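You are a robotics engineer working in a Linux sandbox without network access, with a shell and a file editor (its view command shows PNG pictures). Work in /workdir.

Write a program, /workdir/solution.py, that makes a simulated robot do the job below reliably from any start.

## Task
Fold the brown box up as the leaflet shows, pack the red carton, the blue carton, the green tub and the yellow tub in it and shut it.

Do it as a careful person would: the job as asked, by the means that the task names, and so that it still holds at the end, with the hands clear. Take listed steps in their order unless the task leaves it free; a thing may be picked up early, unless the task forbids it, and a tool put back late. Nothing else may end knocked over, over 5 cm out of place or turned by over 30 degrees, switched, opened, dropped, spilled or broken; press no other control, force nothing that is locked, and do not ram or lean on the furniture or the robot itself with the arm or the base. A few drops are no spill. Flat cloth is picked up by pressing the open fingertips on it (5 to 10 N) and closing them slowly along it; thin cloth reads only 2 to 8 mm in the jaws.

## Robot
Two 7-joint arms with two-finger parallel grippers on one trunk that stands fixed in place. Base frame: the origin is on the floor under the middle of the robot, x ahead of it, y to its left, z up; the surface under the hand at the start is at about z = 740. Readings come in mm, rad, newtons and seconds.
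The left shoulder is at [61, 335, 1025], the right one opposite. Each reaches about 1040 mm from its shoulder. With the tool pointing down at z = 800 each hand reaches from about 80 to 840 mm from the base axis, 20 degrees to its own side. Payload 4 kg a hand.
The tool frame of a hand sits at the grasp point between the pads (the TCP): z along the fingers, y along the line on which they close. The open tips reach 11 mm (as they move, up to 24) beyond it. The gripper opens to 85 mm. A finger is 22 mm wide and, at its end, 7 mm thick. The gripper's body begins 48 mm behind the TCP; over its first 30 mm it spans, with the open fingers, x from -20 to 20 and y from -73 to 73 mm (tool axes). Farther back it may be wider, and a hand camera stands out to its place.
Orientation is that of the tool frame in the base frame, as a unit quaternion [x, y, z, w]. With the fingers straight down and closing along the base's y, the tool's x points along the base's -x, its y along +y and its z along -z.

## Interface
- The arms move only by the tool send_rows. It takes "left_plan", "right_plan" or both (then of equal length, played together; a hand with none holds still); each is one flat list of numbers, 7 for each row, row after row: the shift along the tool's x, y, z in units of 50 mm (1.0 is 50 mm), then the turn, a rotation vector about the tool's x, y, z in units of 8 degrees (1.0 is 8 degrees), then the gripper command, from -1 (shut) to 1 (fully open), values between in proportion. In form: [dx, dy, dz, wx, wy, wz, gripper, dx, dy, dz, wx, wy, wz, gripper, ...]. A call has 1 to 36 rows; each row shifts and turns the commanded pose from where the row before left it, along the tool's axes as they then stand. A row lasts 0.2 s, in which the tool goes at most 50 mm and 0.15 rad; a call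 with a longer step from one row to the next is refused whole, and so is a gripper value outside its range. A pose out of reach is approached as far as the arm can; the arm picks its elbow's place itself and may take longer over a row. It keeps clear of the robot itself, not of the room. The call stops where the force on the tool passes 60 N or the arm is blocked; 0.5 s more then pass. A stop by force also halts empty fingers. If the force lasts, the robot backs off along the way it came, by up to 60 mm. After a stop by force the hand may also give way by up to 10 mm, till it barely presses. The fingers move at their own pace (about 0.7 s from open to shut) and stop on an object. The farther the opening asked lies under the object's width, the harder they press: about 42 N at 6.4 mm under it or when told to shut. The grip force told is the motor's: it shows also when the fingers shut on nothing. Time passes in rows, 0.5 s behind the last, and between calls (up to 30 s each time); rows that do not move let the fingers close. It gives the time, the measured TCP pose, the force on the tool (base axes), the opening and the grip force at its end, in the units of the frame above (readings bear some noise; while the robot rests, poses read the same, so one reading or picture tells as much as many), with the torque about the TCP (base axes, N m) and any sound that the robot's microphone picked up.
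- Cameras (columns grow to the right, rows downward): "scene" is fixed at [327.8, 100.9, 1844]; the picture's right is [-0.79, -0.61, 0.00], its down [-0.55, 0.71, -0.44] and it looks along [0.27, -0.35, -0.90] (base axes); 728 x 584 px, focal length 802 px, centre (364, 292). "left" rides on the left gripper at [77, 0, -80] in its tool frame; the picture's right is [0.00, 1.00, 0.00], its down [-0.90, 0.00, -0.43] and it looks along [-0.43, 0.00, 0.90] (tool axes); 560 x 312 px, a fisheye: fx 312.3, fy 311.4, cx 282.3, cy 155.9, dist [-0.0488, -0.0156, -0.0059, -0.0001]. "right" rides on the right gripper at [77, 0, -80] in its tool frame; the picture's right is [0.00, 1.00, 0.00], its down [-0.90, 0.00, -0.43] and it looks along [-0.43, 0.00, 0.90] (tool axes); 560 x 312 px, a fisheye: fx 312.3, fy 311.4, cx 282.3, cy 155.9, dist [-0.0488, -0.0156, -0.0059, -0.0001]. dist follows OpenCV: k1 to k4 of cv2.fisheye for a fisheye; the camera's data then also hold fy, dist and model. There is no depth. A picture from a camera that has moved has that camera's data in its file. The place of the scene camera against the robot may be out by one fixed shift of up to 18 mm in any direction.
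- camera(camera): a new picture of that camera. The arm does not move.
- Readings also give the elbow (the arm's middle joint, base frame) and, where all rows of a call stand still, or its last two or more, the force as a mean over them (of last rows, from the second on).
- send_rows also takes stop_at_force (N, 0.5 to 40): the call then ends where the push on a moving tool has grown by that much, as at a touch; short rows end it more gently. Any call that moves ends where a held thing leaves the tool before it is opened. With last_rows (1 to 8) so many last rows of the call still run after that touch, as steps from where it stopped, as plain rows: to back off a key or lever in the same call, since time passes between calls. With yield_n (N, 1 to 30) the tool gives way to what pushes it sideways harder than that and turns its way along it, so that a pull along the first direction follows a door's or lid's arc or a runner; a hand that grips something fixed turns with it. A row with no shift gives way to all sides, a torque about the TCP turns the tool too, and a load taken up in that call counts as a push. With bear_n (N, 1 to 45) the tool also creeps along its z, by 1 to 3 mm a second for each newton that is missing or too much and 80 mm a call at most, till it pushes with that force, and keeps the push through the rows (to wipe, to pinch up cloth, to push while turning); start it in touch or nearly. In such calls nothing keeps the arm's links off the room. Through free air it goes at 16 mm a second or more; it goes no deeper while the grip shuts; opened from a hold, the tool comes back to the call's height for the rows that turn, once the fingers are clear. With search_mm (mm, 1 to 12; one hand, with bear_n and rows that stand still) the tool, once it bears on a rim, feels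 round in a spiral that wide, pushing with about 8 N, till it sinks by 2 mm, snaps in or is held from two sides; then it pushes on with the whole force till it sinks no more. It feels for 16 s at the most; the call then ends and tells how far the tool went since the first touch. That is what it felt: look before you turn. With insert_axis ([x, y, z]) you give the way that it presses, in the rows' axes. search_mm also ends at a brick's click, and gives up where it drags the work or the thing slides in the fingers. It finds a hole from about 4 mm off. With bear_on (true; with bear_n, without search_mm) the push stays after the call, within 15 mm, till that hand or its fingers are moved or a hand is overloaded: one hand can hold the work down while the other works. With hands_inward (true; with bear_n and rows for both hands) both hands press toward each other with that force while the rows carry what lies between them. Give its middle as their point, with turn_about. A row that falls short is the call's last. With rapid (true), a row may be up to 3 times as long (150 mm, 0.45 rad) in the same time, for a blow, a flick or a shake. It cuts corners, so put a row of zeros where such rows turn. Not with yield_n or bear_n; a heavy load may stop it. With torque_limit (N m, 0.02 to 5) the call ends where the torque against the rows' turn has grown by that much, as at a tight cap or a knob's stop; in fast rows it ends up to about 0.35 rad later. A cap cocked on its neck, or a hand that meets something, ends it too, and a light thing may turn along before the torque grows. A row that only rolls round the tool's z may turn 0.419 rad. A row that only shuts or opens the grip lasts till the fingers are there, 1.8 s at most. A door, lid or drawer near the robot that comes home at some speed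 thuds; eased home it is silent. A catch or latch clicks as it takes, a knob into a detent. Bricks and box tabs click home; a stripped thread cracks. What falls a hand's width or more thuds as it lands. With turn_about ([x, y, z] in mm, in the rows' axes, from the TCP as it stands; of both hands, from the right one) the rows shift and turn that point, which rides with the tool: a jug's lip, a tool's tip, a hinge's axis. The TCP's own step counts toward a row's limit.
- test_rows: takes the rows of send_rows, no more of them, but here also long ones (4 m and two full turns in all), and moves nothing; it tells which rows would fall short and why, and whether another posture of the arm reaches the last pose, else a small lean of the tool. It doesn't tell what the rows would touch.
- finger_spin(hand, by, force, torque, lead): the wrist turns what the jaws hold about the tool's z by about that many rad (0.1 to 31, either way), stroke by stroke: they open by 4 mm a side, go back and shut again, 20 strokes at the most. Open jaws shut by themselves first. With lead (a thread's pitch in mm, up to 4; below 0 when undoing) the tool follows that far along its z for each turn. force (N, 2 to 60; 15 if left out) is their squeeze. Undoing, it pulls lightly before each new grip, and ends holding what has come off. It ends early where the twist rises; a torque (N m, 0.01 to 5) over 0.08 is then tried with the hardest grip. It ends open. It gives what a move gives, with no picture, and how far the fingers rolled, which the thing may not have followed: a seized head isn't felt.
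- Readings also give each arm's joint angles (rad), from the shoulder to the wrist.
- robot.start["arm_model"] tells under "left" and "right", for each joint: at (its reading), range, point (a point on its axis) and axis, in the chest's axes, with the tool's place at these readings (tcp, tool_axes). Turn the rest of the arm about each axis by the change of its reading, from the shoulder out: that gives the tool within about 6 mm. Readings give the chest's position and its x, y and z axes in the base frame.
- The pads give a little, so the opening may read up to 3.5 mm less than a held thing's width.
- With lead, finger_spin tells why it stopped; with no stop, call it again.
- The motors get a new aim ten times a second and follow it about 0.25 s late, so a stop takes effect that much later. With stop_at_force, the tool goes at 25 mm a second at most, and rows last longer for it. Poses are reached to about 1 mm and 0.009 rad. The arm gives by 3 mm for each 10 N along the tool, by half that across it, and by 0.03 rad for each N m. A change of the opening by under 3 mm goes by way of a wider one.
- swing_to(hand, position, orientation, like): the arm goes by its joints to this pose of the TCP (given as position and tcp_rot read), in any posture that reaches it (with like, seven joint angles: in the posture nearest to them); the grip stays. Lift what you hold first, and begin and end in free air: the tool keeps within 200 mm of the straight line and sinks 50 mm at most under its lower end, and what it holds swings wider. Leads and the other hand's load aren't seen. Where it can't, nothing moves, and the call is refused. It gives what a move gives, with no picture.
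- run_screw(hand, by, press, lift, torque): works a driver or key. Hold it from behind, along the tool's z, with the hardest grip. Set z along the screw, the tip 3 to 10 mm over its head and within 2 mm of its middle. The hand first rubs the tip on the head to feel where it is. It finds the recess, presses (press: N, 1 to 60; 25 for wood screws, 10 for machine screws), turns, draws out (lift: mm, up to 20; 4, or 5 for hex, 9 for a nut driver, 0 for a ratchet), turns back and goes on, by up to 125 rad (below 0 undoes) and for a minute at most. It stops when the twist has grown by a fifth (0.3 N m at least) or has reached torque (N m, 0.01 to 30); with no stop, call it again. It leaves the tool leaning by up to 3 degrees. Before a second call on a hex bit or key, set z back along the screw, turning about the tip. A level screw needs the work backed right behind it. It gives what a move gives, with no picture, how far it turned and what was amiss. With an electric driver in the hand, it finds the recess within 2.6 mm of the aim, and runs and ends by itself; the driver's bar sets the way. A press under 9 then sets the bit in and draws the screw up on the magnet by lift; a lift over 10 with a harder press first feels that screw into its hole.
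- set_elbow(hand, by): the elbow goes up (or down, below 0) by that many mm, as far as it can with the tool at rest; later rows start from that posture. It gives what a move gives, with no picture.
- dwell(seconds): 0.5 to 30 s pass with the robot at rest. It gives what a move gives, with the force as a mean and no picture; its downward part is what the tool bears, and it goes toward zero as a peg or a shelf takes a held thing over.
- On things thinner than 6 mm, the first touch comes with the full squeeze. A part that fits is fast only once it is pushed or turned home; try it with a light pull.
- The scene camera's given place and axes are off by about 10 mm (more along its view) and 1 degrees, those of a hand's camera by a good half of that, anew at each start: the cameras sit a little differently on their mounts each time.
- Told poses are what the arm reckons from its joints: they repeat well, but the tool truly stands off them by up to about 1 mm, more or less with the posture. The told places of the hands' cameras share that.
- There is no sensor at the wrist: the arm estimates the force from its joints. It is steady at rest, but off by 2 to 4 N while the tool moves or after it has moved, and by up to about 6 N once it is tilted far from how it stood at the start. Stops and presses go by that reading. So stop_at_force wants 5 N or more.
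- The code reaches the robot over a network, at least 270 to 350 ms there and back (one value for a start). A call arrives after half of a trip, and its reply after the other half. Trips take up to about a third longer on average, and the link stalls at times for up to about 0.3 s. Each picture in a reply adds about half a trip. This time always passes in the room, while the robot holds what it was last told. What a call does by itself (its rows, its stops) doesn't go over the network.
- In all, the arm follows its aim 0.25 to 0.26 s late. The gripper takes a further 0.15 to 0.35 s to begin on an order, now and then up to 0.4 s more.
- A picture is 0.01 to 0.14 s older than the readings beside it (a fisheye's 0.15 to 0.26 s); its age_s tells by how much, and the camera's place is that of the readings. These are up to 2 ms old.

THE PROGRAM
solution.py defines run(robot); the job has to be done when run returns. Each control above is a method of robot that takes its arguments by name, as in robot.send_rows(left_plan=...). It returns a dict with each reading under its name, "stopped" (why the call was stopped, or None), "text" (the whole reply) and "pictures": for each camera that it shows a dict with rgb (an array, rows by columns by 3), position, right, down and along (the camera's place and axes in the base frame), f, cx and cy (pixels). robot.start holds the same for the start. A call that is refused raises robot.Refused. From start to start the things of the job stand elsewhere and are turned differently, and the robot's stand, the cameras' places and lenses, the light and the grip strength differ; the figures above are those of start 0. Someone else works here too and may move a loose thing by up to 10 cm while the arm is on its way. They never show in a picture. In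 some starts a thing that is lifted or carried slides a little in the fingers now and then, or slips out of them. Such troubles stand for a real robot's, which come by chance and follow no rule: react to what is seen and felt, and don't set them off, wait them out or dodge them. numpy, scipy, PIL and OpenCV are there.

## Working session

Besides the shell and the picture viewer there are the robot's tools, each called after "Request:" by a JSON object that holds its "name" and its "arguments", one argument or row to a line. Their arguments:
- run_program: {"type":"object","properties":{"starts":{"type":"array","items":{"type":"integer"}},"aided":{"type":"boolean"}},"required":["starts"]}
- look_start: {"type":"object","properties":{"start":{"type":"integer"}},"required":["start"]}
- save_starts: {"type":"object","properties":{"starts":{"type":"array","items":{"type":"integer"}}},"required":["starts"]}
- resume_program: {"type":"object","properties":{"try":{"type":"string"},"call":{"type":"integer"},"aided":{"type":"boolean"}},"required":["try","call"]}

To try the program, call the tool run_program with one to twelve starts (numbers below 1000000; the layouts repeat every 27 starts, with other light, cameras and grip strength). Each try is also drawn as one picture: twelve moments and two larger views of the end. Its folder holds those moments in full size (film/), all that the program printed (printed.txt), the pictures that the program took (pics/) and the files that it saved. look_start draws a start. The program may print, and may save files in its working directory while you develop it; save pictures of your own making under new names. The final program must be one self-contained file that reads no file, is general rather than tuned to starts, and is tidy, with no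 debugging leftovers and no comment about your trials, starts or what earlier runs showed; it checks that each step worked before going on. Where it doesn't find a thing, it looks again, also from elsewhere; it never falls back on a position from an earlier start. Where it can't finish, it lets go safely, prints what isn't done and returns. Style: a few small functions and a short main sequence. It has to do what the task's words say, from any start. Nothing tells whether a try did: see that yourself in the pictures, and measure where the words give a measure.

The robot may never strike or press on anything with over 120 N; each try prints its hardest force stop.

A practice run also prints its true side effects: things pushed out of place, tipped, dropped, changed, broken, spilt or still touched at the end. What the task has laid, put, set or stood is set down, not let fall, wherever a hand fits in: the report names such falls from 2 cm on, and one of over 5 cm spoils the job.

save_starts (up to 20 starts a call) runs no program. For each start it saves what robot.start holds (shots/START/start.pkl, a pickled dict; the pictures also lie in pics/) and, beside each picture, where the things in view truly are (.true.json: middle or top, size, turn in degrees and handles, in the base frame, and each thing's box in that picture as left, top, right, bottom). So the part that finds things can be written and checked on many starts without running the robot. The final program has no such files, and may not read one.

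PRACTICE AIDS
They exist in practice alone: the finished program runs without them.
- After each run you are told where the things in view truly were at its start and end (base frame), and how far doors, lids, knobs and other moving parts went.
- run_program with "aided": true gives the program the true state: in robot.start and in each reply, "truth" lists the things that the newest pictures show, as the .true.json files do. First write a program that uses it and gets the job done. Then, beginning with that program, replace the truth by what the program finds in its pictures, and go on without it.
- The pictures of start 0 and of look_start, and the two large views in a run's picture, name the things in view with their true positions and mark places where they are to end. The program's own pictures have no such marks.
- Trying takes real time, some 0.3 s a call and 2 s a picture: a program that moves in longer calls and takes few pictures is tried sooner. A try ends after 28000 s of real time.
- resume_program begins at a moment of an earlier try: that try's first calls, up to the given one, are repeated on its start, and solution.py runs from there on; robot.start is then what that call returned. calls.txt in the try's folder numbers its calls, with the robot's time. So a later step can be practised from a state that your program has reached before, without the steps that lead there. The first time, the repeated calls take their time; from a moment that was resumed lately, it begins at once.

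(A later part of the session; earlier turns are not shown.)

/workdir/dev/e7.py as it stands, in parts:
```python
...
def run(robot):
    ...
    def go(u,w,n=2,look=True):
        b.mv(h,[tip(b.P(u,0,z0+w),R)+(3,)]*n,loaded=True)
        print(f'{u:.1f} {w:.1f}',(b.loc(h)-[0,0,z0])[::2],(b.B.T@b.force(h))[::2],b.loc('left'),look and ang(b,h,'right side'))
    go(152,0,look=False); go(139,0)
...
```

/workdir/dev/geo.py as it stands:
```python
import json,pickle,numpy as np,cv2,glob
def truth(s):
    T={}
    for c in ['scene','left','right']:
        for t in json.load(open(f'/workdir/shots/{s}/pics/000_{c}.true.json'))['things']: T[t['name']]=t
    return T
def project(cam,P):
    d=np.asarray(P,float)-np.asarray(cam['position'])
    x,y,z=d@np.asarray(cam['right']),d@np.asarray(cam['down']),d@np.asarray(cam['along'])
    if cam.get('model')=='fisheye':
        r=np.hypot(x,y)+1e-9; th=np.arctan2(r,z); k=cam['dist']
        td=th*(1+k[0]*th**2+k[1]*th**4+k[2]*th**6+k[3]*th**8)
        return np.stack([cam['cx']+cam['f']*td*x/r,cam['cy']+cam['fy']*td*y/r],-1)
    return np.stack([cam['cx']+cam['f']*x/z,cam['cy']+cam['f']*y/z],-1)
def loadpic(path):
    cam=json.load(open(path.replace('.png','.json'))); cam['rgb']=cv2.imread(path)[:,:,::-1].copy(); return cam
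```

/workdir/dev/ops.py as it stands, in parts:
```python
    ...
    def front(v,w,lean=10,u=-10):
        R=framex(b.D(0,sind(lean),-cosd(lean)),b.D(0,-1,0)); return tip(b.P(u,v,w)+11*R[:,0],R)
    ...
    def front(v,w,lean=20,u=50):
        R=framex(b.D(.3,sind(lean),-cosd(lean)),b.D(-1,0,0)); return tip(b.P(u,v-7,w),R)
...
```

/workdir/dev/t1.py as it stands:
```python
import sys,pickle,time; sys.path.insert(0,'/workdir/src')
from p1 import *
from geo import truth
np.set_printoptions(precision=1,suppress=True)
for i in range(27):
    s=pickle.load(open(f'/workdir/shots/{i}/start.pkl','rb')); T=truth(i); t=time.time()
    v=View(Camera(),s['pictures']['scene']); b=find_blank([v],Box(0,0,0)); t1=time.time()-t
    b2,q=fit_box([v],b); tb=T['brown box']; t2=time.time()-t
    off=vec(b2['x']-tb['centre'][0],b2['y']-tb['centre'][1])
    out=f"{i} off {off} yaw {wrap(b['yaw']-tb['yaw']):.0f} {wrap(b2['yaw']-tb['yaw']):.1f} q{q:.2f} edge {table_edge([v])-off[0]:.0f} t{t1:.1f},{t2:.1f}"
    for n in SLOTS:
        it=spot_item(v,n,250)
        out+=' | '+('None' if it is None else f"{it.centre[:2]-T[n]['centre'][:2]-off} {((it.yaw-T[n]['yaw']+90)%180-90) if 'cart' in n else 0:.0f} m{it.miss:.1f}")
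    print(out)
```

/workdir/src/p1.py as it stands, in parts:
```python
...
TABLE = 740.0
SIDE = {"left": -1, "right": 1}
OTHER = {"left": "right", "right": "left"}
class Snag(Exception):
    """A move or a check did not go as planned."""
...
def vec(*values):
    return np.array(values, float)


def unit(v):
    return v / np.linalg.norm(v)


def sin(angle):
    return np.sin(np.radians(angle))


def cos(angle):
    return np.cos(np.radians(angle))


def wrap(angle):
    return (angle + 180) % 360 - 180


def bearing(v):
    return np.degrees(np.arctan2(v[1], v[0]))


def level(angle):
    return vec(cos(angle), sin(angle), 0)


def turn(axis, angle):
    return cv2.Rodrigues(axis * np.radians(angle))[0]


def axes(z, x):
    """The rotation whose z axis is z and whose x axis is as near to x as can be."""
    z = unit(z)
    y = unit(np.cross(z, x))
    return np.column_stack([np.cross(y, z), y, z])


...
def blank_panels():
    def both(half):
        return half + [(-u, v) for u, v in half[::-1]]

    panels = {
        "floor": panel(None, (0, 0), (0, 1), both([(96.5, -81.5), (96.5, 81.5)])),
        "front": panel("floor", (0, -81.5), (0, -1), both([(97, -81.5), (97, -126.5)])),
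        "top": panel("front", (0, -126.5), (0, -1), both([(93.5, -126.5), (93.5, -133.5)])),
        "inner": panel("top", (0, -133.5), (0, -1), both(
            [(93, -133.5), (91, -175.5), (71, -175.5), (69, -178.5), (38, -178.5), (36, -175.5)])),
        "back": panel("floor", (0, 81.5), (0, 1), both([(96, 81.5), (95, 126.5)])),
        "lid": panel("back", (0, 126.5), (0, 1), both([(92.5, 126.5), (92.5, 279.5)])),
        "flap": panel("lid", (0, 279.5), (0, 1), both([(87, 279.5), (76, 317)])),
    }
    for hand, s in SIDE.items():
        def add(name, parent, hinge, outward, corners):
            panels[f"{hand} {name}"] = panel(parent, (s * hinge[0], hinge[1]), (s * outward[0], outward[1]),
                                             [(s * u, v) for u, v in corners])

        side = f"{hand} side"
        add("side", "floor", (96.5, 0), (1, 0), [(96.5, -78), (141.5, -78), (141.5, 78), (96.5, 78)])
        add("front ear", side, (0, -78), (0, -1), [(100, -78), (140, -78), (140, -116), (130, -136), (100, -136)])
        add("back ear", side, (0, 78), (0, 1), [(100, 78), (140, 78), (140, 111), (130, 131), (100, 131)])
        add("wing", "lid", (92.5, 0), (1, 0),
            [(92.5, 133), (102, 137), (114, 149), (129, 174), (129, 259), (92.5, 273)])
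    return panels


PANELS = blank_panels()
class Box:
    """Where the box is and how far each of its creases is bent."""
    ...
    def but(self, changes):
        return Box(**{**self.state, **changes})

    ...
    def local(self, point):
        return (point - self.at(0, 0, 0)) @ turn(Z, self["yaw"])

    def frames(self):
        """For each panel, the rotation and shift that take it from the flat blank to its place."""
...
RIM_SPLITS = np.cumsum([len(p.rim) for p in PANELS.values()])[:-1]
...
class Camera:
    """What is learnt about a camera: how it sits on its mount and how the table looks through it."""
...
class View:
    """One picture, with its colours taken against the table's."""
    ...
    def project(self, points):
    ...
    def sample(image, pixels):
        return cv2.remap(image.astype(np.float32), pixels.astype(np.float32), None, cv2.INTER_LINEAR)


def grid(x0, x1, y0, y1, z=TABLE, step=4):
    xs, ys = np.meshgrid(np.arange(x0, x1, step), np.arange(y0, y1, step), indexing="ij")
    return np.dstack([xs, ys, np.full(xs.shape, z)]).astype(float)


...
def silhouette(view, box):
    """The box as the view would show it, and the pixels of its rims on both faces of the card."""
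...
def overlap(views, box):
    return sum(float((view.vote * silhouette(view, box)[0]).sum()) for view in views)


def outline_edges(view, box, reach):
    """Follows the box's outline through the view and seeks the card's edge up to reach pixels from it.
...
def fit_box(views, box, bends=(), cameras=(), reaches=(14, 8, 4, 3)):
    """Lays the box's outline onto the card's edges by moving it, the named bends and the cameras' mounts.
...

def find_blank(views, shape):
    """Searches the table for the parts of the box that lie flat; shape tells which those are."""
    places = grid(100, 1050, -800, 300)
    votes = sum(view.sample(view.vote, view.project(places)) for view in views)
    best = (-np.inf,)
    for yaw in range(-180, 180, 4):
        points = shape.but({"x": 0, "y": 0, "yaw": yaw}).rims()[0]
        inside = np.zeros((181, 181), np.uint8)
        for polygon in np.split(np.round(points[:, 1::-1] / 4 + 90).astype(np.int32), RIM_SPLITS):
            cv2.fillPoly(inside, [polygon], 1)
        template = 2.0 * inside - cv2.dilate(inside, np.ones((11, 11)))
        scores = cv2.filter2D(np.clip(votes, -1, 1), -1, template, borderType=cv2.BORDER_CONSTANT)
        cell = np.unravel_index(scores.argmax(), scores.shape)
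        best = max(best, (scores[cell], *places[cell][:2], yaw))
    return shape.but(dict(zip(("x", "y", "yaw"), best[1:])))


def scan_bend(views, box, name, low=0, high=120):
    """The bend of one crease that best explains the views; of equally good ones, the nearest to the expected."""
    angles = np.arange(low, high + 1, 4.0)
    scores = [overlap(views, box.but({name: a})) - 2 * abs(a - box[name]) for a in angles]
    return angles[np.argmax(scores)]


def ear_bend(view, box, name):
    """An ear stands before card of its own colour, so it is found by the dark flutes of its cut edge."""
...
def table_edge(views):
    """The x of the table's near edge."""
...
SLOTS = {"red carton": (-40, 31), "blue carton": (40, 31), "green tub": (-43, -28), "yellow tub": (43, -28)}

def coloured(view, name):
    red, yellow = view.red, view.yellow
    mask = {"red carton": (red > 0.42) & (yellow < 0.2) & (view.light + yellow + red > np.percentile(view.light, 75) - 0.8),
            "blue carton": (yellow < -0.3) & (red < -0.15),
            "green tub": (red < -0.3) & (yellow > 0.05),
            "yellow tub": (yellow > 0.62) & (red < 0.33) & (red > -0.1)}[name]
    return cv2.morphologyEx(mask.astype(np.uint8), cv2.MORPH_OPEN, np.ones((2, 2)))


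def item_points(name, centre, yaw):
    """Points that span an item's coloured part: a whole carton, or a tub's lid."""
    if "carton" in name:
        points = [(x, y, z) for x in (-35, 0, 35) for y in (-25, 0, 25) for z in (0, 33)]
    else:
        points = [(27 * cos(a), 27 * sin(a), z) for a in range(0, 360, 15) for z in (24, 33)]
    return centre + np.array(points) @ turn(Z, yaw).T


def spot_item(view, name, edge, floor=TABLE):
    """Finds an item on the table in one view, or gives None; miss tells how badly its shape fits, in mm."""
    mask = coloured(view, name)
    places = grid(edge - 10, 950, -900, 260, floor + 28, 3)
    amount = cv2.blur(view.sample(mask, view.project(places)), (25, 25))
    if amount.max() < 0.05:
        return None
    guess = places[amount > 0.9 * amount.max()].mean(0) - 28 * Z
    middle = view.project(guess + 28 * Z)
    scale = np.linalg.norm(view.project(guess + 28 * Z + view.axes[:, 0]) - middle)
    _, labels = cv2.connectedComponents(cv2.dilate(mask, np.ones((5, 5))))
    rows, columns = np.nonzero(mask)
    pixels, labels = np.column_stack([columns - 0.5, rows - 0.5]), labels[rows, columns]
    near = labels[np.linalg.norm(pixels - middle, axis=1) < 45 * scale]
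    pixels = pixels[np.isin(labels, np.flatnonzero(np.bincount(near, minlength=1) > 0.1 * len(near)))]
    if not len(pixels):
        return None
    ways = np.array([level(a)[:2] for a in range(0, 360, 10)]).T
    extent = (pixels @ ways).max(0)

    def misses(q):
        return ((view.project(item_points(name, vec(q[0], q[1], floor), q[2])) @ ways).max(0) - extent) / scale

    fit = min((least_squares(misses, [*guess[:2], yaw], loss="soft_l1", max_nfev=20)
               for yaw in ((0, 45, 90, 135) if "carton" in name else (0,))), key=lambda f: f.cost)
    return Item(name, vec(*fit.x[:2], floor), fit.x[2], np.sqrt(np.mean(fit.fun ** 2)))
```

View /workdir/v/a.png

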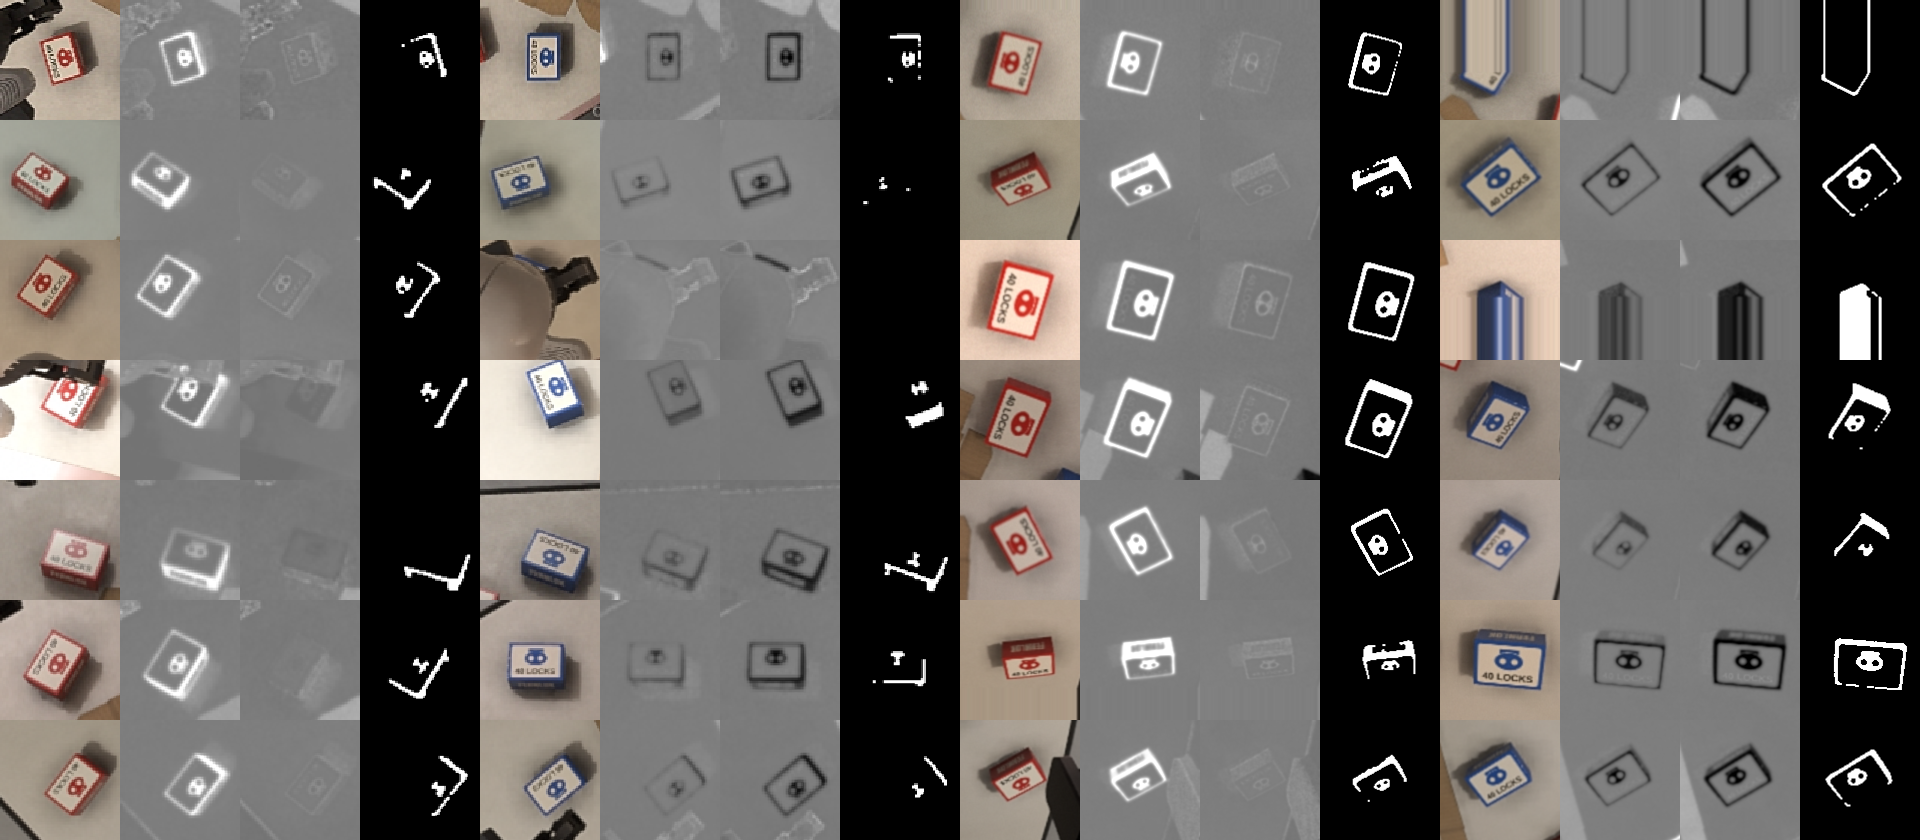

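```bash
cd /workdir/src; python - <<'EOF'
s=open('p1.py').read()
a=s.index('def coloured'); b=s.index('def item_points')
s=s[:a]+'''def colour_strength(view, name):
    red, yellow = view.red, view.yellow
    lit = view.light + yellow + red > np.percentile(view.light, 75) - 0.9
    return {"red carton": (red - np.abs(yellow)) * lit,
            "blue carton": -yellow - red / 2,
            "green tub": -red + 2 * np.minimum(yellow, 0),
            "yellow tub": yellow - 0.3 - 3 * np.maximum(np.abs(red - 0.1) - 0.2, 0)}[name]


'''+s[b:]
a=s.index('    mask = coloured(view'); b=s.index('    ways = np.array')
s=s[:a]+'''    strength = colour_strength(view, name)
    places = grid(edge + 10, 950, -900, 260, floor + 28, 3)
    amount = cv2.blur(view.sample(np.clip(strength - 0.25, 0, 0.3), view.project(places)), (27, 27))
    if amount.max() < 0.005:
        return None
    guess = places[np.unravel_index(cv2.blur(amount, (9, 9)).argmax(), amount.shape)]
    middle = view.project(guess)
    scale = np.linalg.norm(view.project(guess + view.axes[:, 0]) - middle)
    pixels = np.indices(strength.shape)[::-1].transpose(1, 2, 0)
    distance = np.linalg.norm(pixels - middle, axis=2) / scale
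    mask = (strength > max(0.13, 0.36 * np.percentile(strength[distance < 45], 97))) & (distance < 75)
    _, labels = cv2.connectedComponents(cv2.dilate(mask.astype(np.uint8), np.ones((3, 3))))
    sizes = np.bincount(labels[mask & (distance < 45)], minlength=1)
    pixels = pixels[mask & np.isin(labels, np.flatnonzero(sizes > 0.08 * sizes.sum()))]
    if not len(pixels):
        return None
'''+s[b:]
open('p1.py','w').write(s)
EOF
cd ../dev; python t1.py | cut -d'|' -f2- ; cat > t3.py <<'EOF'
import sys,pickle,time,json; sys.path.insert(0,'/workdir/src')
from p1 import *
from geo import truth
np.set_printoptions(precision=1,suppress=True)
for i in range(27):
  s=pickle.load(open(f'/workdir/shots/{i}/start.pkl','rb')); T=truth(i); out=str(i)
  for c in ('left','right'):
    if c=='left' and s['left_position'][1]>300: continue
    v=View(Camera(),s['pictures'][c])
    for n in SLOTS:
        it=spot_item(v,n,280)
        if it is not None: out+=f" | {c[0]} {n[:3]} {it.centre[:2]-T[n]['centre'][:2]} {((it.yaw-T[n]['yaw']+90)%180-90) if 'cart' in n else 0:.0f} m{it.miss:.1f}"
  print(out)
EOF
python t3.py
```

```text
 [ 0. -4.] 2 m2.4 | [ 1.1 -2.3] 2 m2.5 | [4.2 5.2] 0 m1.7 | [1.5 5.8] 0 m2.6
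 [-5.1 -2.9] 3 m3.5 | [-3.2 -4.8] 1 m2.1 | [ 3.7 -5.2] 0 m1.3 | [ 5.8 -2.9] 0 m2.0
 [-1.2 -6.6] 3 m3.4 | [ -7.2 -16.5] 51 m10.2 | [4.2 7.9] 0 m2.2 | [3.2 4.7] 0 m2.6
 [-10.5 -14.2] -23 m22.7 | [ 16.3 -12.6] 86 m12.2 | [-1.6 -4.4] 0 m1.2 | [-1.  -7.7] 0 m1.5
 [-4.2  3.9] 2 m7.4 | [-4.4  1.1] 4 m2.7 | [ 5.7 -1.2] 0 m1.7 | [ 2.9 -3.8] 0 m2.3
 [ -2.  -11.8] -8 m5.0 | [ 2.3 -7.6] -4 m7.0 | [-0.2  6.4] 0 m4.2 | [-3.3  5.6] 0 m2.0
 [ 3.  -2.9] -1 m1.7 | [ 2.4 -3.7] 0 m2.1 | [1.  3.2] 0 m1.5 | [-1.3  0.7] 0 m2.1
 [ 9.5 -6.4] -1 m3.1 | None | [-0.5  7.5] 0 m2.3 | [-3.6  0.8] 0 m3.3
 [4.3 1.2] -1 m1.2 | [ 5.6 -0.8] -0 m1.8 | [-4.3 -3.1] 0 m1.3 | [-2.8 -2. ] 0 m1.8
 [-1.5 -1.8] 1 m2.5 | [-3.1  1.9] 1 m2.3 | [11.3 -3.9] 0 m12.2 | [3.8 3.3] 0 m2.1
 [-3.  -1.7] -0 m2.1 | [-3.7  2.1] 1 m2.3 | [7.1 1.6] 0 m1.3 | [2.8 3.5] 0 m1.8
 [-1.7  0.3] -0 m8.0 | [3.6 0.4] 1 m2.3 | [-4.8 -3. ] 0 m1.2 | [ 0.8 -5. ] 0 m1.9
 [ 6.3 -5.9] 0 m1.9 | [ 6.1 -1.9] -2 m2.1 | None | [-4.7 -7.3] 0 m2.0
 [ 3.6 -1.2] -0 m1.7 | [ 3.4 -0.4] 0 m1.3 | [0.2 0.6] 0 m1.6 | [-0.1 -0.1] 0 m2.3
 [0.6 1. ] -1 m2.4 | [ 0.1 -0.2] 0 m3.1 | [ 0.4 -0.5] 0 m1.4 | [ 0.4 -0.2] 0 m2.0
 [2.5 2.4] 1 m3.0 | [4.  2.1] -0 m3.4 | [ 2.1 -1.4] 0 m1.8 | [12.  -6.2] 0 m17.9
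 [ 5.1 -7.7] -5 m11.5 | [ 2.3 -8.3] -0 m2.8 | [ 9.8 16.4] 0 m10.4 | [2.7 3.5] 0 m2.7
 [3.3 5. ] 3 m1.3 | [-1.7  3.5] 1 m1.0 | [ 7.9 -6.1] 0 m1.4 | [ 6.1 -8.9] 0 m2.1
 [ 1.7 -6.8] 3 m6.1 | [ 0.5 -7.2] -3 m3.5 | [-1.2  2.6] 0 m1.8 | [-2.3  1.1] 0 m2.4
 [ 0.6 -4.9] -1 m2.8 | [-2.8 -3.8] -0 m2.9 | [-1.2  1.8] 0 m1.7 | [4.9 2.4] 0 m5.3
 [-4.2 -1.6] -0 m8.0 | None | [-1.7 -1.8] 0 m1.6 | [-2.4 -3.8] 0 m6.4
 [-0.3  2.2] 0 m1.2 | [2.9 4.3] 1 m1.9 | [-1.1 -2.4] 0 m1.3 | [ 0.5 -2.8] 0 m2.0
 [-3.3  7.7] 4 m1.9 | [-10.    0.3] 1 m0.5 | [  4.9 -11.7] 0 m0.8 | [ 7.7 -2.8] 0 m1.5
 [ 2.7 -1.6] 1 m2.8 | [ 1.1 -1.2] 1 m2.7 | [-0.2 -0.1] 0 m1.2 | [ 0.3 -0.6] 0 m2.0
 [-1.1 -0.9] 1 m1.9 | [ 0.1 -0.3] 1 m2.2 | [ 3.5 -0.6] 0 m1.6 | [ 4.1 -1.7] 0 m2.5
 [ 2.1 -4. ] -3 m3.0 | [ 4.4 -1.9] -0 m2.3 | [ 0.4 -0.2] 0 m1.9 | [1.2 0.2] 0 m2.5
 [ 1.8 -1.9] -0 m2.2 | [ 2.4 -1.4] -2 m2.2 | [-0.6  2.3] 0 m1.4 | [-0.8 -0. ] 0 m2.0
0 | r red [-7.1  3.1] -19 m8.9 | r blu [-3.   3.3] -1 m13.3 | r gre [-3.9 -2.8] 0 m1.1 | r yel [-2.8 -2.5] 0 m2.4
1 | l red [ 3.1 -8.2] 0 m1.5 | l blu [ 10.8 -25.8] 86 m17.7 | l gre [ 2.6 -9.4] 0 m4.4 | l yel [  4.  -14.1] 0 m12.1 | r red [-5.9  4.7] -65 m12.4 | r blu [-4.4  7.8] -19 m10.4 | r gre [-4.   3.7] 0 m0.8 | r yel [-2.2  2.3] 0 m2.2
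2 | l red [ 1.1 -2.6] -1 m0.7 | l blu [ 5.  -0.3] 0 m1.1 | l gre [  5.4 -14.2] 0 m4.5 | l yel [  2.9 -12.5] 0 m4.1 | r blu [19.8  6.4] -68 m23.0 | r gre [-1.1  0.1] 0 m1.9 | r yel [ 0.1 -0.1] 0 m2.3
3 | l red [-3.5  6.1] 1 m2.1 | l blu [-2.6  5.9] 1 m2.2 | l gre [-3.2  6.3] 0 m15.4 | r red [-6.7 19.6] 68 m17.3 | r blu [ 6.5 21.2] -9 m8.2 | r gre [-0.6  8.9] 0 m1.1 | r yel [-2.2  9.6] 0 m2.1
4 | r red [-0.1  9.1] -3 m12.5 | r blu [10.7 14.4] -40 m39.6 | r gre [-2.7  6.6] 0 m1.7 | r yel [-2.3  5.7] 0 m1.6
5 | l red [-5.  -1.5] 7 m4.1 | l blu [-4.7 -1.9] 0 m3.0 | l gre [-7.9  7.1] 0 m4.9 | l yel [-9.6  8.8] 0 m9.7 | r red [21.8 27.4] -51 m31.5 | r blu [ 8.5 13.8] -34 m22.0 | r gre [ 0.5 -0.7] 0 m0.9 | r yel [ 3.6 -0.6] 0 m1.2
6 | r red [ 8.9 -9.2] -58 m47.6 | r blu [ -7.  -24.8] -76 m10.0 | r gre [ 0.5 -5.8] 0 m1.5 | r yel [-3.9 -8.6] 0 m2.6
7 | l red [1.1 1.1] 1 m1.6 | l blu [-3.   0.3] 1 m1.8 | l gre [-2.4 -9.1] 0 m5.0 | l yel [  0.7 -10.9] 0 m8.7 | r red [16.9 13.4] -43 m40.0 | r gre [-3.5 -4.9] 0 m0.4 | r yel [ 3.1 -5.2] 0 m1.6
8 | l red [-1.5 -3.2] -2 m2.5 | l blu [-2.4 -3.3] 5 m2.5 | l gre [ 2.9 -7.9] 0 m5.2 | l yel [ 2.1 -7.3] 0 m5.7 | r blu [6.7 9.2] -48 m21.6 | r gre [4.4 0.9] 0 m1.2 | r yel [2.8 1.9] 0 m1.6
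9 | r red [ 4.8 15.1] 1 m17.4 | r blu [ 3. 13.] 20 m16.1 | r gre [ 4.9 -1.9] 0 m1.1 | r yel [ 8.5 -1. ] 0 m4.7
10 | l red [6.6 5.7] 0 m1.0 | l blu [ 1.5 10.4] -26 m8.7 | l gre [10.8 -7.3] 0 m28.2 | l yel [  8.  -11.1] 0 m14.2 | r red [-0.2 16.5] 7 m17.1 | r blu [ 2.3 12.2] -5 m10.2 | r gre [-4.1  9.3] 0 m2.2 | r yel [-3.5  6.4] 0 m2.9
11 | l red [-0.9 -0.9] 1 m1.4 | l blu [4.3 3.4] -11 m13.5 | l gre [ 5. -8.] 0 m4.6 | l yel [  8.  -16.9] 0 m19.3 | r blu [ -2.4 -10.2] 16 m14.9 | r gre [ 1.4 -8.1] 0 m1.7
12 | l blu [2.6 1.8] -4 m5.2 | l gre [4.  9.5] 0 m5.2 | l yel [1.5 5.1] 0 m13.8 | r red [-6.7 21.2] -89 m17.3 | r blu [-5.   5.7] 6 m8.3 | r gre [-7.4 -1.9] 0 m1.1 | r yel [-6.4 -2.3] 0 m2.9
13 | l red [ 3.1 -2.4] 0 m2.4 | l blu [ 2.3 -2.8] -1 m1.6 | l gre [ 7.1 -4.8] 0 m28.6 | l yel [ 4.1 -6.8] 0 m8.4 | r red [-5.4  8. ] -3 m8.9 | r blu [-10.9   9.3] -89 m9.5 | r gre [-7.5  5.2] 0 m1.5 | r yel [-7.3  4.6] 0 m2.4
14 | l red [ 5.9 -8.3] 2 m2.2 | l blu [ 6.6 -8.3] -1 m2.0 | l gre [  9.2 -14.1] 0 m4.5 | l yel [  6.5 -11.3] 0 m3.8 | r red [ 7.8 22.5] -9 m6.5 | r blu [-3.  17.1] -25 m7.2 | r gre [ 3.5 -4.6] 0 m0.9 | r yel [-3.8  1.2] 0 m0.3
15 | l red [-2.7 -2.5] 1 m8.6 | l blu [-2.8 -4.8] 0 m1.1 | l gre [ -0.7 -15.7] 0 m3.9 | r red [-2.8 -1.9] 67 m22.4 | r blu [-1.4  2.4] -1 m5.7 | r gre [-0.8 -0.3] 0 m2.1 | r yel [ 0.4 -2.3] 0 m1.9
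16 | l red [-2.1 -3.1] -0 m2.7 | l blu [-4.  -3.6] 1 m2.5 | l gre [-1.8  7.3] 0 m30.9 | l yel [-2.7  4.7] 0 m7.1 | r gre [-4.1  1.4] 0 m2.1 | r yel [-1.  -0.8] 0 m4.4
17 | r red [ 1.  24.9] 53 m20.0 | r blu [-3.   0.1] -78 m10.5 | r gre [2.7 0.8] 0 m1.5 | r yel [1.5 0.6] 0 m1.6
18 | l red [-2.7 -3.5] -1 m1.0 | l blu [ 0.8 -4.6] 1 m1.4 | l gre [ -6.3 -16.2] 0 m6.4 | l yel [ -3.9 -14.2] 0 m4.5 | r red [-7.5 -3.5] -10 m10.2 | r blu [-8.6 -0. ] -11 m8.6 | r gre [-4.4  3.8] 0 m1.8 | r yel [-5.4  3.7] 0 m2.3
19 | l red [-2.5  1.9] 1 m2.0 | l blu [1.1 0.5] -6 m5.7 | l gre [-3.4 -5.5] 0 m3.4 | l yel [-6.1 -6.8] 0 m8.4 | r red [ 3.5 19.6] -8 m21.4 | r blu [18.3 18.3] 3 m11.7 | r gre [ 6.3 -4.1] 0 m0.9 | r yel [-0.5 -4.9] 0 m1.0
20 | l red [4.5 0.7] 1 m2.1 | l blu [3.  0.5] 1 m2.7 | l gre [4.8 4.7] 0 m4.4 | l yel [4.8 4.6] 0 m7.8 | r red [-10.1   8.7] 37 m26.3 | r gre [ 8.9 -0.2] 0 m9.0 | r yel [ 6.8 -3. ] 0 m1.6
21 | l red [ 5.7 -3.6] 0 m1.1 | l blu [9.1 2.3] -0 m1.1 | l gre [ 10.3 -17.6] 0 m4.1 | l yel [ 17.8 -19. ] 0 m7.5 | r red [ 4.8 12.4] 4 m11.1 | r blu [12.4 13.9] -2 m9.4 | r gre [ 3.2 -8.7] 0 m0.5 | r yel [  9.7 -10.8] 0 m1.5
22 | l red [21.8 -2.2] 10 m5.5 | l blu [10.6 -1.6] 0 m0.5 | l yel [ 21.3 -21.6] 0 m6.5 | r red [-0.5 -2.4] -20 m7.7 | r blu [-5.5 -2.7] 72 m18.5 | r gre [ 1.1 -1.7] 0 m1.3 | r yel [ 1.8 -2. ] 0 m2.8
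23 | l red [-0.2  1.4] -1 m1.7 | l blu [1.9 0.8] -0 m1.7 | l gre [-8.9  2. ] 0 m6.4 | l yel [-10.4  -1.5] 0 m12.5 | r red [ 1.3 -8.4] 66 m18.5 | r blu [-0.5 -5.4] -62 m7.4 | r gre [ 1.4 -7. ] 0 m1.7 | r yel [ 0.4 -7. ] 0 m2.3
24 | r red [-2.  -1.3] 88 m15.2 | r blu [ 4.8 -2. ] 2 m5.2 | r gre [ 3.1 -5.3] 0 m1.4 | r yel [ 2.2 -4.8] 0 m1.6
25 | l red [-0.2 12.1] -1 m2.4 | l blu [0.4 9.5] 2 m2.2 | l yel [ 5.8 15. ] 0 m38.0 | r gre [-2.9  2.7] 0 m1.1 | r yel [-4.9  5.1] 0 m1.0
26 | l red [-8.1 -1.4] -3 m3.1 | l blu [-15.2  -3.9] 5 m4.4 | l yel [-12.7   9.2] 0 m7.5 | r gre [5.3 2.7] 0 m13.4 | r yel [ 0.9 -0.7] 0 m2.2
```

```bash
cd /workdir/src && cat > p2.py <<'EOF'


# ---------------------------------------------------------------- the arms

Stop = namedtuple("Stop", "position rotation width step", defaults=(0, 46))
CAMERA = vec(77, 0, -80)


def fingertip(point, rotation, width=0, step=46):
    """The stop that puts the middle of the fingers' ends at a point."""
    beyond = np.interp(width, [20, 40, 60, 72, 85], [23.6, 21.9, 18.4, 15, 10.3])
    return Stop(point - beyond * rotation[:, 2], rotation, width, step)


def paced(stops, step):
    return [stop._replace(step=step) for stop in stops]


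def shoulder(hand):
    return vec(60, -335 * SIDE[hand], 1025)


def radial(hand, point):
    return unit((point - shoulder(hand)) * (1, 1, 0))


def stretch(hand, stop):
    """How far the wrist is from the shoulder; the arm works well from 280 to 712."""
    return np.linalg.norm(stop.position - 310 * stop.rotation[:, 2] - shoulder(hand))


def twist(hand, stop):
    """How far the wrist is rolled from having the camera on its far side."""
    return wrap(bearing(stop.rotation[:, 0]) - bearing(radial(hand, stop.position)))


def leaned(hand, point, camera_side, down=-Z, toward=None, limit=706):
    """A hand's rotation for work at a point, with the fingers leaning away no more than the reach demands."""
    toward = radial(hand, point) if toward is None else toward
    for angle in range(0, 50, 2):
        rotation = axes(down * cos(angle) + toward * sin(angle), camera_side)
        if all(stretch(hand, fingertip(point + up * Z, rotation)) < limit for up in (0, 70)):
            break
    return rotation


def viewpoint(hand, target, camera_side, distance):
    """The stop from which a hand's camera has the target in the part of its picture that the fingers leave free."""
    for angle in range(0, 60, 3):
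        rotation = axes(-Z * cos(angle) + radial(hand, target) * sin(angle), camera_side)
        stop = Stop(target - rotation @ (distance * vec(-sin(14), 0, cos(14)) + CAMERA), rotation)
        if stretch(hand, stop) < 690:
            break
    return stop


class Arms:
    """Moves the hands through lists of stops and raises Snag where they do not get there."""

    def __init__(self, robot):
        self.robot, self.reading, self.clicks = robot, robot.start, 0
        self.aim = {hand: Stop(None, None, 85) for hand in SIDE}

    def call(self, control, **arguments):
        try:
            self.reading = getattr(self.robot, control)(**arguments)
        except self.robot.Refused as refusal:
            raise Snag(f"{control} was refused: {refusal}")
        self.clicks += self.reading["text"].partition("heard:")[2].split("\n")[0].count("click")
        return self.reading

    def here(self, hand):
        return Stop(vec(*self.reading[f"{hand}_position"]),
                    Rotation.from_quat(self.reading[f"{hand}_tcp_rot"]).as_matrix(), self.aim[hand].width)

    def shifted(self, hand, shift, **changes):
        here = self.here(hand)
        return here._replace(position=here.position + shift, **changes)

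    def force(self, hand):
        return vec(*self.reading[f"{hand}_force"])

    def opening(self, hand):
        return self.reading[f"{hand}_grip_width"]

    def rows(self, ways):
        rows = {hand: [] for hand in ways}
        for k in range(max(map(len, ways.values()))):
            legs = {}
            for hand, way in ways.items():
                start, end = self.aim[hand], way[min(k, len(way) - 1)]
                legs[hand] = (start, end, Rotation.from_matrix(start.rotation.T @ end.rotation).as_rotvec(True))
                self.aim[hand] = end
            count = int(np.ceil(max(max(np.linalg.norm(end.position - start.position) / end.step,
                                        np.linalg.norm(spin) / 8, 0.5) for start, end, spin in legs.values()) - 1e-6))
            for hand, (start, end, spin) in legs.items():
                for i in range(count):
                    shift = (end.position - start.position) @ start.rotation @ turn(spin, i / count)
                    rows[hand].append([*shift / count / 50, *spin / count / 8, end.width / 42.5 - 1])
        return rows

    def move(self, ways, loaded=False, **options):
        """Plays the ways of one or both hands together. A loaded hand goes on from its aim, not from where it is.

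        Tells whether a touch that was asked for ended the move.
        """
        if not loaded:
            self.aim.update({hand: self.here(hand) for hand in ways})
        rows = self.rows(ways)
        for i in range(0, max(map(len, rows.values())), 36):
            plans = {f"{hand}_plan": np.ravel(part[i:i + 36]).tolist() for hand, part in rows.items()}
            reading = self.call("send_rows", **plans, **options)
            stopped, short = reading["stopped"], "out of reach" in reading["text"]
            if stopped or short:
                self.aim = {hand: self.here(hand) for hand in SIDE}
                if stopped and "as much as was asked" in stopped:
                    return True
                raise Snag(stopped or "a pose was out of reach")
        return False

    def travel(self, hand, stop):
        """Goes to a stop through free air, rolling the wrist the way round that it can go."""
        here = self.here(hand)
        start, end = twist(hand, here), twist(hand, stop)
        way = [stop, stop]
        if abs(end - start) > 120:
            middle = (here.position + stop.position) / 2
            side = level(bearing(radial(hand, middle)) + (start + end) / 2)
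            way.insert(0, Stop(middle, axes(here.rotation[:, 2] + stop.rotation[:, 2], side), stop.width))
        self.move({hand: way})

    def swing(self, hand, stop):
        """Goes to a stop by the joints and ends with the elbow up and the wrist unwound."""
        s = SIDE[hand]
        like = np.radians([s * bearing(radial(hand, stop.position)), 25, 0, 88, 0, 66, s * twist(hand, stop)])
        self.call("swing_to", hand=hand, position=stop.position.tolist(), like=like.tolist(),
                  orientation=Rotation.from_matrix(stop.rotation).as_quat().tolist())

    def bear(self, hand, force, shift=0 * Z):
        """Presses straight down, and goes on pressing after the call."""
        rotation = self.here(hand).rotation
        row = [*(shift @ rotation / 300).tolist(), 0, 0, 0, -1]
        reading = self.call("send_rows", **{f"{hand}_plan": row * 6}, bear_n=force, bear_on=True,
                            insert_axis=(-rotation[2]).tolist())
        return not reading["stopped"] and self.force(hand)[2] > 0.6 * force


# ---------------------------------------------------------------- looking and holding

class Job:
    """The robot and all that is known about the table."""

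    def __init__(self, robot):
        self.arms = Arms(robot)
        self.cameras = {hand: Camera() for hand in SIDE}
        self.box = self.edge = self.holding = None
        self.relief = dict.fromkeys(SIDE, 0 * Z)
        self.items = {}

    def see(self, hand):
        return View(self.cameras[hand], self.arms.call("camera", camera=hand)["pictures"][hand])

    def look(self, hand, target, distance, camera_side=None):
        side = -SIDE[hand] * Y if camera_side is None else camera_side
        self.arms.travel(hand, viewpoint(hand, target, side, distance))
        return self.see(hand)

    def sweep(self):
        """Pictures of the whole table, from right to left."""
        return [self.look("right", vec(580, y, TABLE), 470) for y in (-690, -460, -230, 0)]


def home(hand):
    return Stop(vec(480, -130 - 370 * SIDE[hand], 1020), axes(-Z, -SIDE[hand] * Y))


def measure(job, view, *bends, reach=14):
    """Brings the box's place and the named bends up to date from one view."""
    box = job.box
    for name in bends:
        box = box.but({name: scan_bend([view], box, name, -60 if "ear" in name else 0)})
    box, share = fit_box([view], box, bends, reaches=(reach, 8, 4, 3))
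    if share < 0.5:
        raise Snag("the box is not where it was")
    job.box = box


def survey(job, *bends):
    """Looks at the whole box from above and finds it again, also if it was moved."""
    for distance in (400, 480, 340):
        view = job.look("right", job.box.at(0, 70, 0), distance)
        moved = job.box = chase([view], job.box)
        try:
            return measure(job, view, *bends)
        except Snag:
            job.box = moved
    raise Snag("the box was not found")


def calibrate(job, hand):
    """Learns how a hand's camera sits on its mount, from three sides of the flat blank."""
    s, middle, camera = SIDE[hand], job.box.at(0, 70, 0), job.cameras[hand]
    views = [job.look(hand, middle, distance, side) for distance, side in ((390, -s * Y), (330, X), (270, s * Y))]
    mount = camera.mount
    job.box, share = fit_box(views, chase(views, job.box), cameras=[camera], reaches=(24, 14, 8, 4, 3))
    if share < 0.75:
        camera.mount = mount
        raise Snag(f"the {hand} camera's views of the blank disagree")


def rest(job, hand):
    """Takes a hand up and out to its own side of the box."""
    arms, box, s = job.arms, job.box, SIDE[hand]
    clear = TABLE + (230 if box["back"] > 15 else 120)
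    point = box.at(s * 260, 40, clear - TABLE)
    if arms.here(hand).position[2] < clear - 20:
        arms.move({hand: [arms.shifted(hand, (clear - arms.here(hand).position[2]) * Z)]})
    if s * box.local(arms.here(hand).position)[0] < 220:
        arms.travel(hand, fingertip(point, leaned(hand, point, box.way(s, 0, 0))))


def lift_off(job, hand):
    """Ends a press without dragging the card."""
    first = job.arms.shifted(hand, 30 * Z - job.relief[hand], step=7)
    job.relief[hand] = 0 * Z
    job.arms.move({hand: [first, first._replace(position=first.position + 70 * Z, step=46)]})


def let_go(job):
    if job.holding:
        hand, job.holding = job.holding[0], None
        lift_off(job, hand)
        rest(job, hand)


def hold(job, hand, u, v, force):
    """Holds the card down on the table with one hand's shut fingers, out of the other hand's way."""
    arms, box, s = job.arms, job.box, SIDE[hand]
    if job.holding == (hand, u, v) and arms.force(hand)[2] > 0.5 * force:
        return
    let_go(job)
    rest(job, OTHER[hand])
    rotation = leaned(hand, box.at(u, v, 0), box.way(s, 0, 0), box.way(-s * sin(20), 0, -cos(20)), limit=696)
    for push in (force, 0.8 * force, 0.65 * force):
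        arms.travel(hand, fingertip(box.at(u, v, 95), rotation))
        arms.move({hand: [fingertip(box.at(u, v, 14), rotation)]})
        arms.move({hand: [arms.shifted(hand, -16 * Z, step=2.5)]}, stop_at_force=6)
        job.holding = (hand, u, v)
        if arms.bear(hand, push):
            job.relief[hand] = arms.force(hand) * (0.55, 0.55, 0)
            if arms.bear(hand, push, job.relief[hand]):
                return
        job.holding = None
        lift_off(job, hand)
    raise Snag("the card could not be held down")


def stand_back(job):
    """Frees both hands from whatever they are at and takes them home."""
    arms, job.holding = job.arms, None
    for hand in sorted(SIDE, key=lambda h: -arms.here(h).position[2]):
        width = min(85, arms.opening(hand) + 14) if arms.opening(hand) > 1.5 else 0
        rise = max(0, TABLE + 190 - arms.here(hand).position[2])
        way = [arms.shifted(hand, 0 * Z, width=width), arms.shifted(hand, min(rise, 30) * Z, width=width, step=8),
               arms.shifted(hand, rise * Z, width=width, step=25)]
        job.relief[hand] = 0 * Z
        for action in (lambda: arms.move({hand: way}), lambda: arms.swing(hand, home(hand)),
                       lambda: arms.move({hand: [home(hand)]})):
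            try:
                action()
            except Snag as snag:
                print(f"standing back with the {hand} hand: {snag}")


def attempt(job, step, *arguments, tries=4):
    """Runs a step, which checks its own result; after a snag it stands back, finds the box again and repeats."""
    for count in range(tries):
        try:
            if count:
                stand_back(job)
                if job.box:
                    survey(job)
            return step(job, *arguments)
        except Snag as snag:
            print(f"{step.__name__} {' '.join(arguments)}: {snag}")
    raise Snag(f"{step.__name__} {' '.join(arguments)} failed {tries} times")
EOF
cat > p3.py <<'EOF'


# ---------------------------------------------------------------- making room

def take_stock(job):
    """Finds the blank, the table's edge and the things to pack."""
    job.box = None
    views = job.sweep()
    job.box = find_blank(views)
    calibrate(job, "right")
    job.edge = table_edge(views)
    note_items(job, views)


def note_items(job, views):
    for name in SLOTS:
        seen = [item for item in (spot_item(view, name, job.edge) for view in views) if item]
        if seen:
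            job.items[name] = min(seen, key=lambda item: item.miss)


def workplace(job):
    """Where both arms reach every crease, with the box's floor on the table."""
    return job.box.but({"x": max(job.edge + 122, 455), "y": -150, "yaw": -89})


def next_place(box, goal):
    """Where one drag takes the blank; it makes its big turns further from the table's left end."""
    spin = wrap(goal["yaw"] - box["yaw"])
    middle = box.at(0, 70, 0)
    shift = goal.at(0, 70, 0) - (abs(spin) > 45) * 60 * Y - middle
    turned = box.but({"yaw": box["yaw"] + np.clip(spin, -42, 42)})
    shift = shift * min(1, 170 / (np.linalg.norm(shift) + 1e-9)) + middle - turned.at(0, 70, 0)
    return turned.but({"x": box["x"] + shift[0], "y": box["y"] + shift[1]})


def swept(job):
    """Points that the blank's rims pass on their way to the workplace."""
    places, goal = [job.box], workplace(job)
    for _ in range(7):
        places.append(next_place(places[-1], goal))
    rims = [place.rims()[0] for place in places]
    return np.concatenate([a + (b - a) * k for a, b in zip(rims, rims[1:]) for k in (0.25, 0.5, 0.75, 1)])


def distance_to(points, centre):
    return np.linalg.norm((points - centre)[:, :2], axis=1).min()


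def in_the_way(job, item):
    start = distance_to(job.box.rims()[0], item.centre)
    return (workplace(job).local(item.centre)[0] < 235
            or distance_to(swept(job), item.centre) < min(55, start - 4))


def free_spot(job, name):
    """A place on the right for an item, clear of the blank and of the others."""
    passed, goal = swept(job), workplace(job)
    others = np.array([item.centre for item in job.items.values() if item.name != name] + [0 * Z])
    spots = grid(max(job.edge + 90, 520), 720, -760, -400, step=20).reshape(-1, 3)
    return min(spots, key=lambda spot: np.linalg.norm(spot - goal.at(280, 0, 0))
               + 20 * max(0, 115 - distance_to(others, spot)) + 20 * max(0, 80 - distance_to(passed, spot))
               + 20 * max(0, 280 - goal.local(spot)[0]))


def close_look(job, name):
    """Finds an item from right above it; where it is gone, searches the table for it."""
    for count in range(5):
        if name in job.items:
            guess = job.items[name]
            side = grip_on(job, guess)[0].rotation[:, 0] * (1, 1, 0)
            view = job.look("right", guess.centre + 33 * Z, 210 + 40 * count, unit(side))
            item = spot_item(view, name, job.edge, floor_under(job, guess.centre))
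            if item and item.miss < 3 + count and np.linalg.norm(item.centre - guess.centre) < 30:
                job.items[name] = item
                return item
            if item:
                job.items[name] = item
                continue
        note_items(job, job.sweep())
    raise Snag(f"the {name} was not found")


def floor_under(job, point):
    u, v, _ = job.box.local(point)
    return TABLE + 3 * (abs(u) < 96 and abs(v) < 82)


def gap_to(item, points):
    """How far the nearest of some points is from an item, seen from above."""
    offsets = np.abs((points - item.centre) @ turn(Z, item.yaw))[:, :2]
    if "tub" in item.name:
        return np.linalg.norm(offsets, axis=1).min() - 27
    return (offsets - (35, 25)).max(1).min()


def grip_on(job, item, lengthwise=True):
    """The best open-fingered stop on an item, and the item's width between the fingers."""
    choices = []
    if "tub" in item.name:
        grips = [(heading, 54) for heading in range(0, 360, 15)]
    else:
        grips = [(item.yaw + k * 90, 70 if k % 2 else 50) for k in range(4) if lengthwise or k % 2 == 0]
    for heading, size in grips:
        side, width = level(heading), min(size + 22, 85)
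        rotation = leaned("right", item.centre + 10 * Z, side, toward=side)
        stop = Stop(item.centre + (32 - 8 * rotation[2, 0]) * Z, rotation, width)
        fingers = item.centre + np.array([x * side + y * rotation[:, 1] for x in (-13, 0, 13)
                                          for y in vec(-1, 1)[:, None].dot([[width / 2, width / 2 + 12]]).ravel()])
        gap = min([gap_to(other, fingers) for other in job.items.values() if other.name != item.name] + [12])
        cost = (abs(twist("right", stop) + 20) + 25 * (12 - gap) + 2 * (size - 50) + 150 * rotation[2, 0]
                + 20 * max(0, stretch("right", stop) - 706) + 20 * max(0, abs(twist("right", stop)) - 140))
        choices.append((cost, stop, size))
    return min(choices, key=lambda choice: choice[0])[1:]


def pick_up(job, item, lengthwise=True):
    """Grips an item and gives the stop at which it did so."""
    arms = job.arms
    grip, size = grip_on(job, item, lengthwise)
    arms.travel("right", grip._replace(position=grip.position + 75 * Z))
    arms.move({"right": [grip._replace(position=grip.position + 24 * Z)]})
    if arms.move({"right": [grip._replace(step=5)]}, stop_at_force=12):
        raise Snag(f"a finger landed on something at the {item.name}")
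    arms.move({"right": [grip._replace(width=30)] * 2})
    if not size - 6 < arms.opening("right") < size + 4:
        raise Snag(f"the {item.name} is not square in the fingers")
    return grip._replace(width=30)


def carry(job, item, grip, spot, camera_side, over=()):
    """Carries a gripped item low over the table, by way of the points in over, and sets it down on a spot."""
    arms = job.arms
    held = grip.position - item.centre
    rotation = turn(Z, bearing(camera_side) - bearing(grip.rotation[:, 0])) @ grip.rotation
    way = [grip._replace(position=grip.position + 41 * Z, step=14)]
    way += [Stop(point + held, rotation, 30, 36) for point in over or [spot + 41 * Z]]
    width = arms.opening("right") + 12
    try:
        arms.move({"right": way})
        arms.move({"right": [Stop(spot + held - Z, rotation, 30, 5)]}, stop_at_force=9)
    finally:
        below = arms.here("right").position - held
        job.items[item.name] = item._replace(centre=vec(*below[:2], TABLE))
    if below[2] > spot[2] + 12:
        raise Snag(f"the {item.name} met something on its way down")
    arms.move({"right": [arms.shifted("right", 0 * Z, width=width)] * 2
                        + [arms.shifted("right", up * Z, width=width, step=step) for up, step in ((40, 15), (100, 46))]})


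def put_aside(job, name):
    item = close_look(job, name)
    if in_the_way(job, item):
        spot = free_spot(job, name)
        carry(job, item, pick_up(job, item), spot, radial("right", spot))
        if in_the_way(job, close_look(job, name)):
            raise Snag(f"the {name} is still in the way")


def drag(job, target):
    """Slides the blank toward a place under one fingertip of each hand."""
    arms, box = job.arms, job.box
    spin = wrap(target["yaw"] - box["yaw"])
    start, end = box.at(0, 70, 0), target.at(0, 70, 0)
    ways = {}
    for hand, s in SIDE.items():
        points = [start + (end - start) * k + 95 * level(spin * (k - 0.5) - 90 * s) for k in np.linspace(0, 1.1, 6)]
        farthest = max(points, key=lambda point: np.linalg.norm(point - shoulder(hand)))
        rotation = leaned(hand, farthest, radial(hand, farthest), -Z * cos(6) + radial(hand, farthest) * sin(6))
        points = [point + 11 * rotation[:, 0] for point in points]
        ways[hand] = ([fingertip(points[0] + w * Z, rotation, 0, step) for w, step in ((70, 46), (12, 30), (-5, 5))]
                      + [fingertip(point - 5 * Z, rotation, 0, 10) for point in points + points[-1:]]
                      + [fingertip(points[-1] + w * Z, rotation, 0, step) for w, step in ((8, 6), (80, 46))])
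    for hand in ("right", "left"):
        arms.travel(hand, ways[hand][0])
    arms.move(ways)
    arms.travel("left", home("left"))


def place_blank(job):
    for _ in range(12):
        survey(job)
        box, goal = job.box, workplace(job)
        if abs(box["x"] - goal["x"]) < 9 and abs(box["y"] - goal["y"]) < 15 and abs(wrap(box["yaw"] - goal["yaw"])) < 4:
            return job.arms.travel("right", home("right"))
        drag(job, next_place(box, goal))
    raise Snag("the blank does not follow the fingers")


# ---------------------------------------------------------------- folding

def crease(job, hand, name, along, length, top, deep=0, wait=3):
    """Bends a panel that lies on the table over to top degrees, so that it stays about half that far.

    The finger's side bites the panel's cut edge and lifts it, goes under the gap that stays and folds it over.
    """
    box, p = job.box, PANELS[name]
    hinge = box.at(*(p.hinge + along * np.abs(np.cross(p.outward, Z)))[:2], 0)
    out = box.way(*p.outward)
    rotation = leaned(hand, hinge + (length + 18) * out, out, toward=box.way(0, 1, 0), limit=710)

    def at(r, w, step=46):
        return fingertip(hinge + r * out + (w - 0.7 + 7 * abs(rotation[2, 1])) * Z + 11 * rotation[:, 0], rotation, 0, step)

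    def arc(angle, step):
        r = length - 12
        return at(r * cos(angle) + 1.5 * sin(angle), 1.5 + r * sin(angle) - 1.5 * cos(angle), step)

    job.arms.travel(hand, at(length + 6, 70))
    job.arms.move({hand: [at(length + 6, 7, 25)]})
    way = [at(length + 6, 0, 2.5)] * 2
    if box[name] < 15:
        way += [at(length - 13, 0, 3)] * 3 + [at((length - 13) * cos(a), length * sin(a), 2.5) for a in (8, 16, 24, 32)]
        way += [at(length + 3, length * sin(32), 8), at(length + 6, 2, 10)]
    way += [at((length - 8) * cos(a), length * sin(a) - 9, 5) for a in (20, 35, 50, 65, 80)]
    way += [arc(a, 6) for a in [*range(95, top, 15), top]]
    way += [way[-1]._replace(position=way[-1].position - deep * Z, step=4)] * wait
    way += [arc(a, 14) for a in range(top - 20, 89, -20)] + [at(25, length - 12, 14), at(30, 75, 14)]
    job.arms.move({hand: way})


def fold_side(job, hand):
    s, name = SIDE[hand], f"{hand} side"
    parts = (name, f"{hand} front ear", f"{hand} back ear")
    hold(job, OTHER[hand], -s * 45, 0, 42)
    measure(job, job.look(hand, job.box.at(s * 105, 20, 0), 270), *parts)
    for _ in range(3):
        crease(job, hand, name, 0, 45, 170, 12, 26)
        job.box = job.box.but(dict(zip(parts, (94, -44, -44))))
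        measure(job, job.look(hand, job.box.at(s * 105, 20, 0), 270), *parts)
        if job.box[name] > 88:
            return
    raise Snag(f"the {name} stands at {job.box[name]:.0f} degrees")


def sweep_ear(job, hand, end):
    """Swings an ear in with the outer finger and pinches it against its side; end is 1 at the back, -1 in front."""
    box, s = job.box, SIDE[hand]
    rotation = axes(-Z, box.way(0, 1, 0))

    def at(u, v, w, step=46, width=60):
        return Stop(box.at(s * u, end * v, w + 18.4), rotation, width, step)

    def arc(angle, w, step):
        off = 1.5 + 6.5 * abs(cos(angle)) + 11 * abs(sin(angle))
        return at(133 - 37 * sin(angle) + off * cos(angle), 78 + 37 * cos(angle) + off * sin(angle), w, step)

    job.arms.travel(hand, arc(-65, 70, 46))
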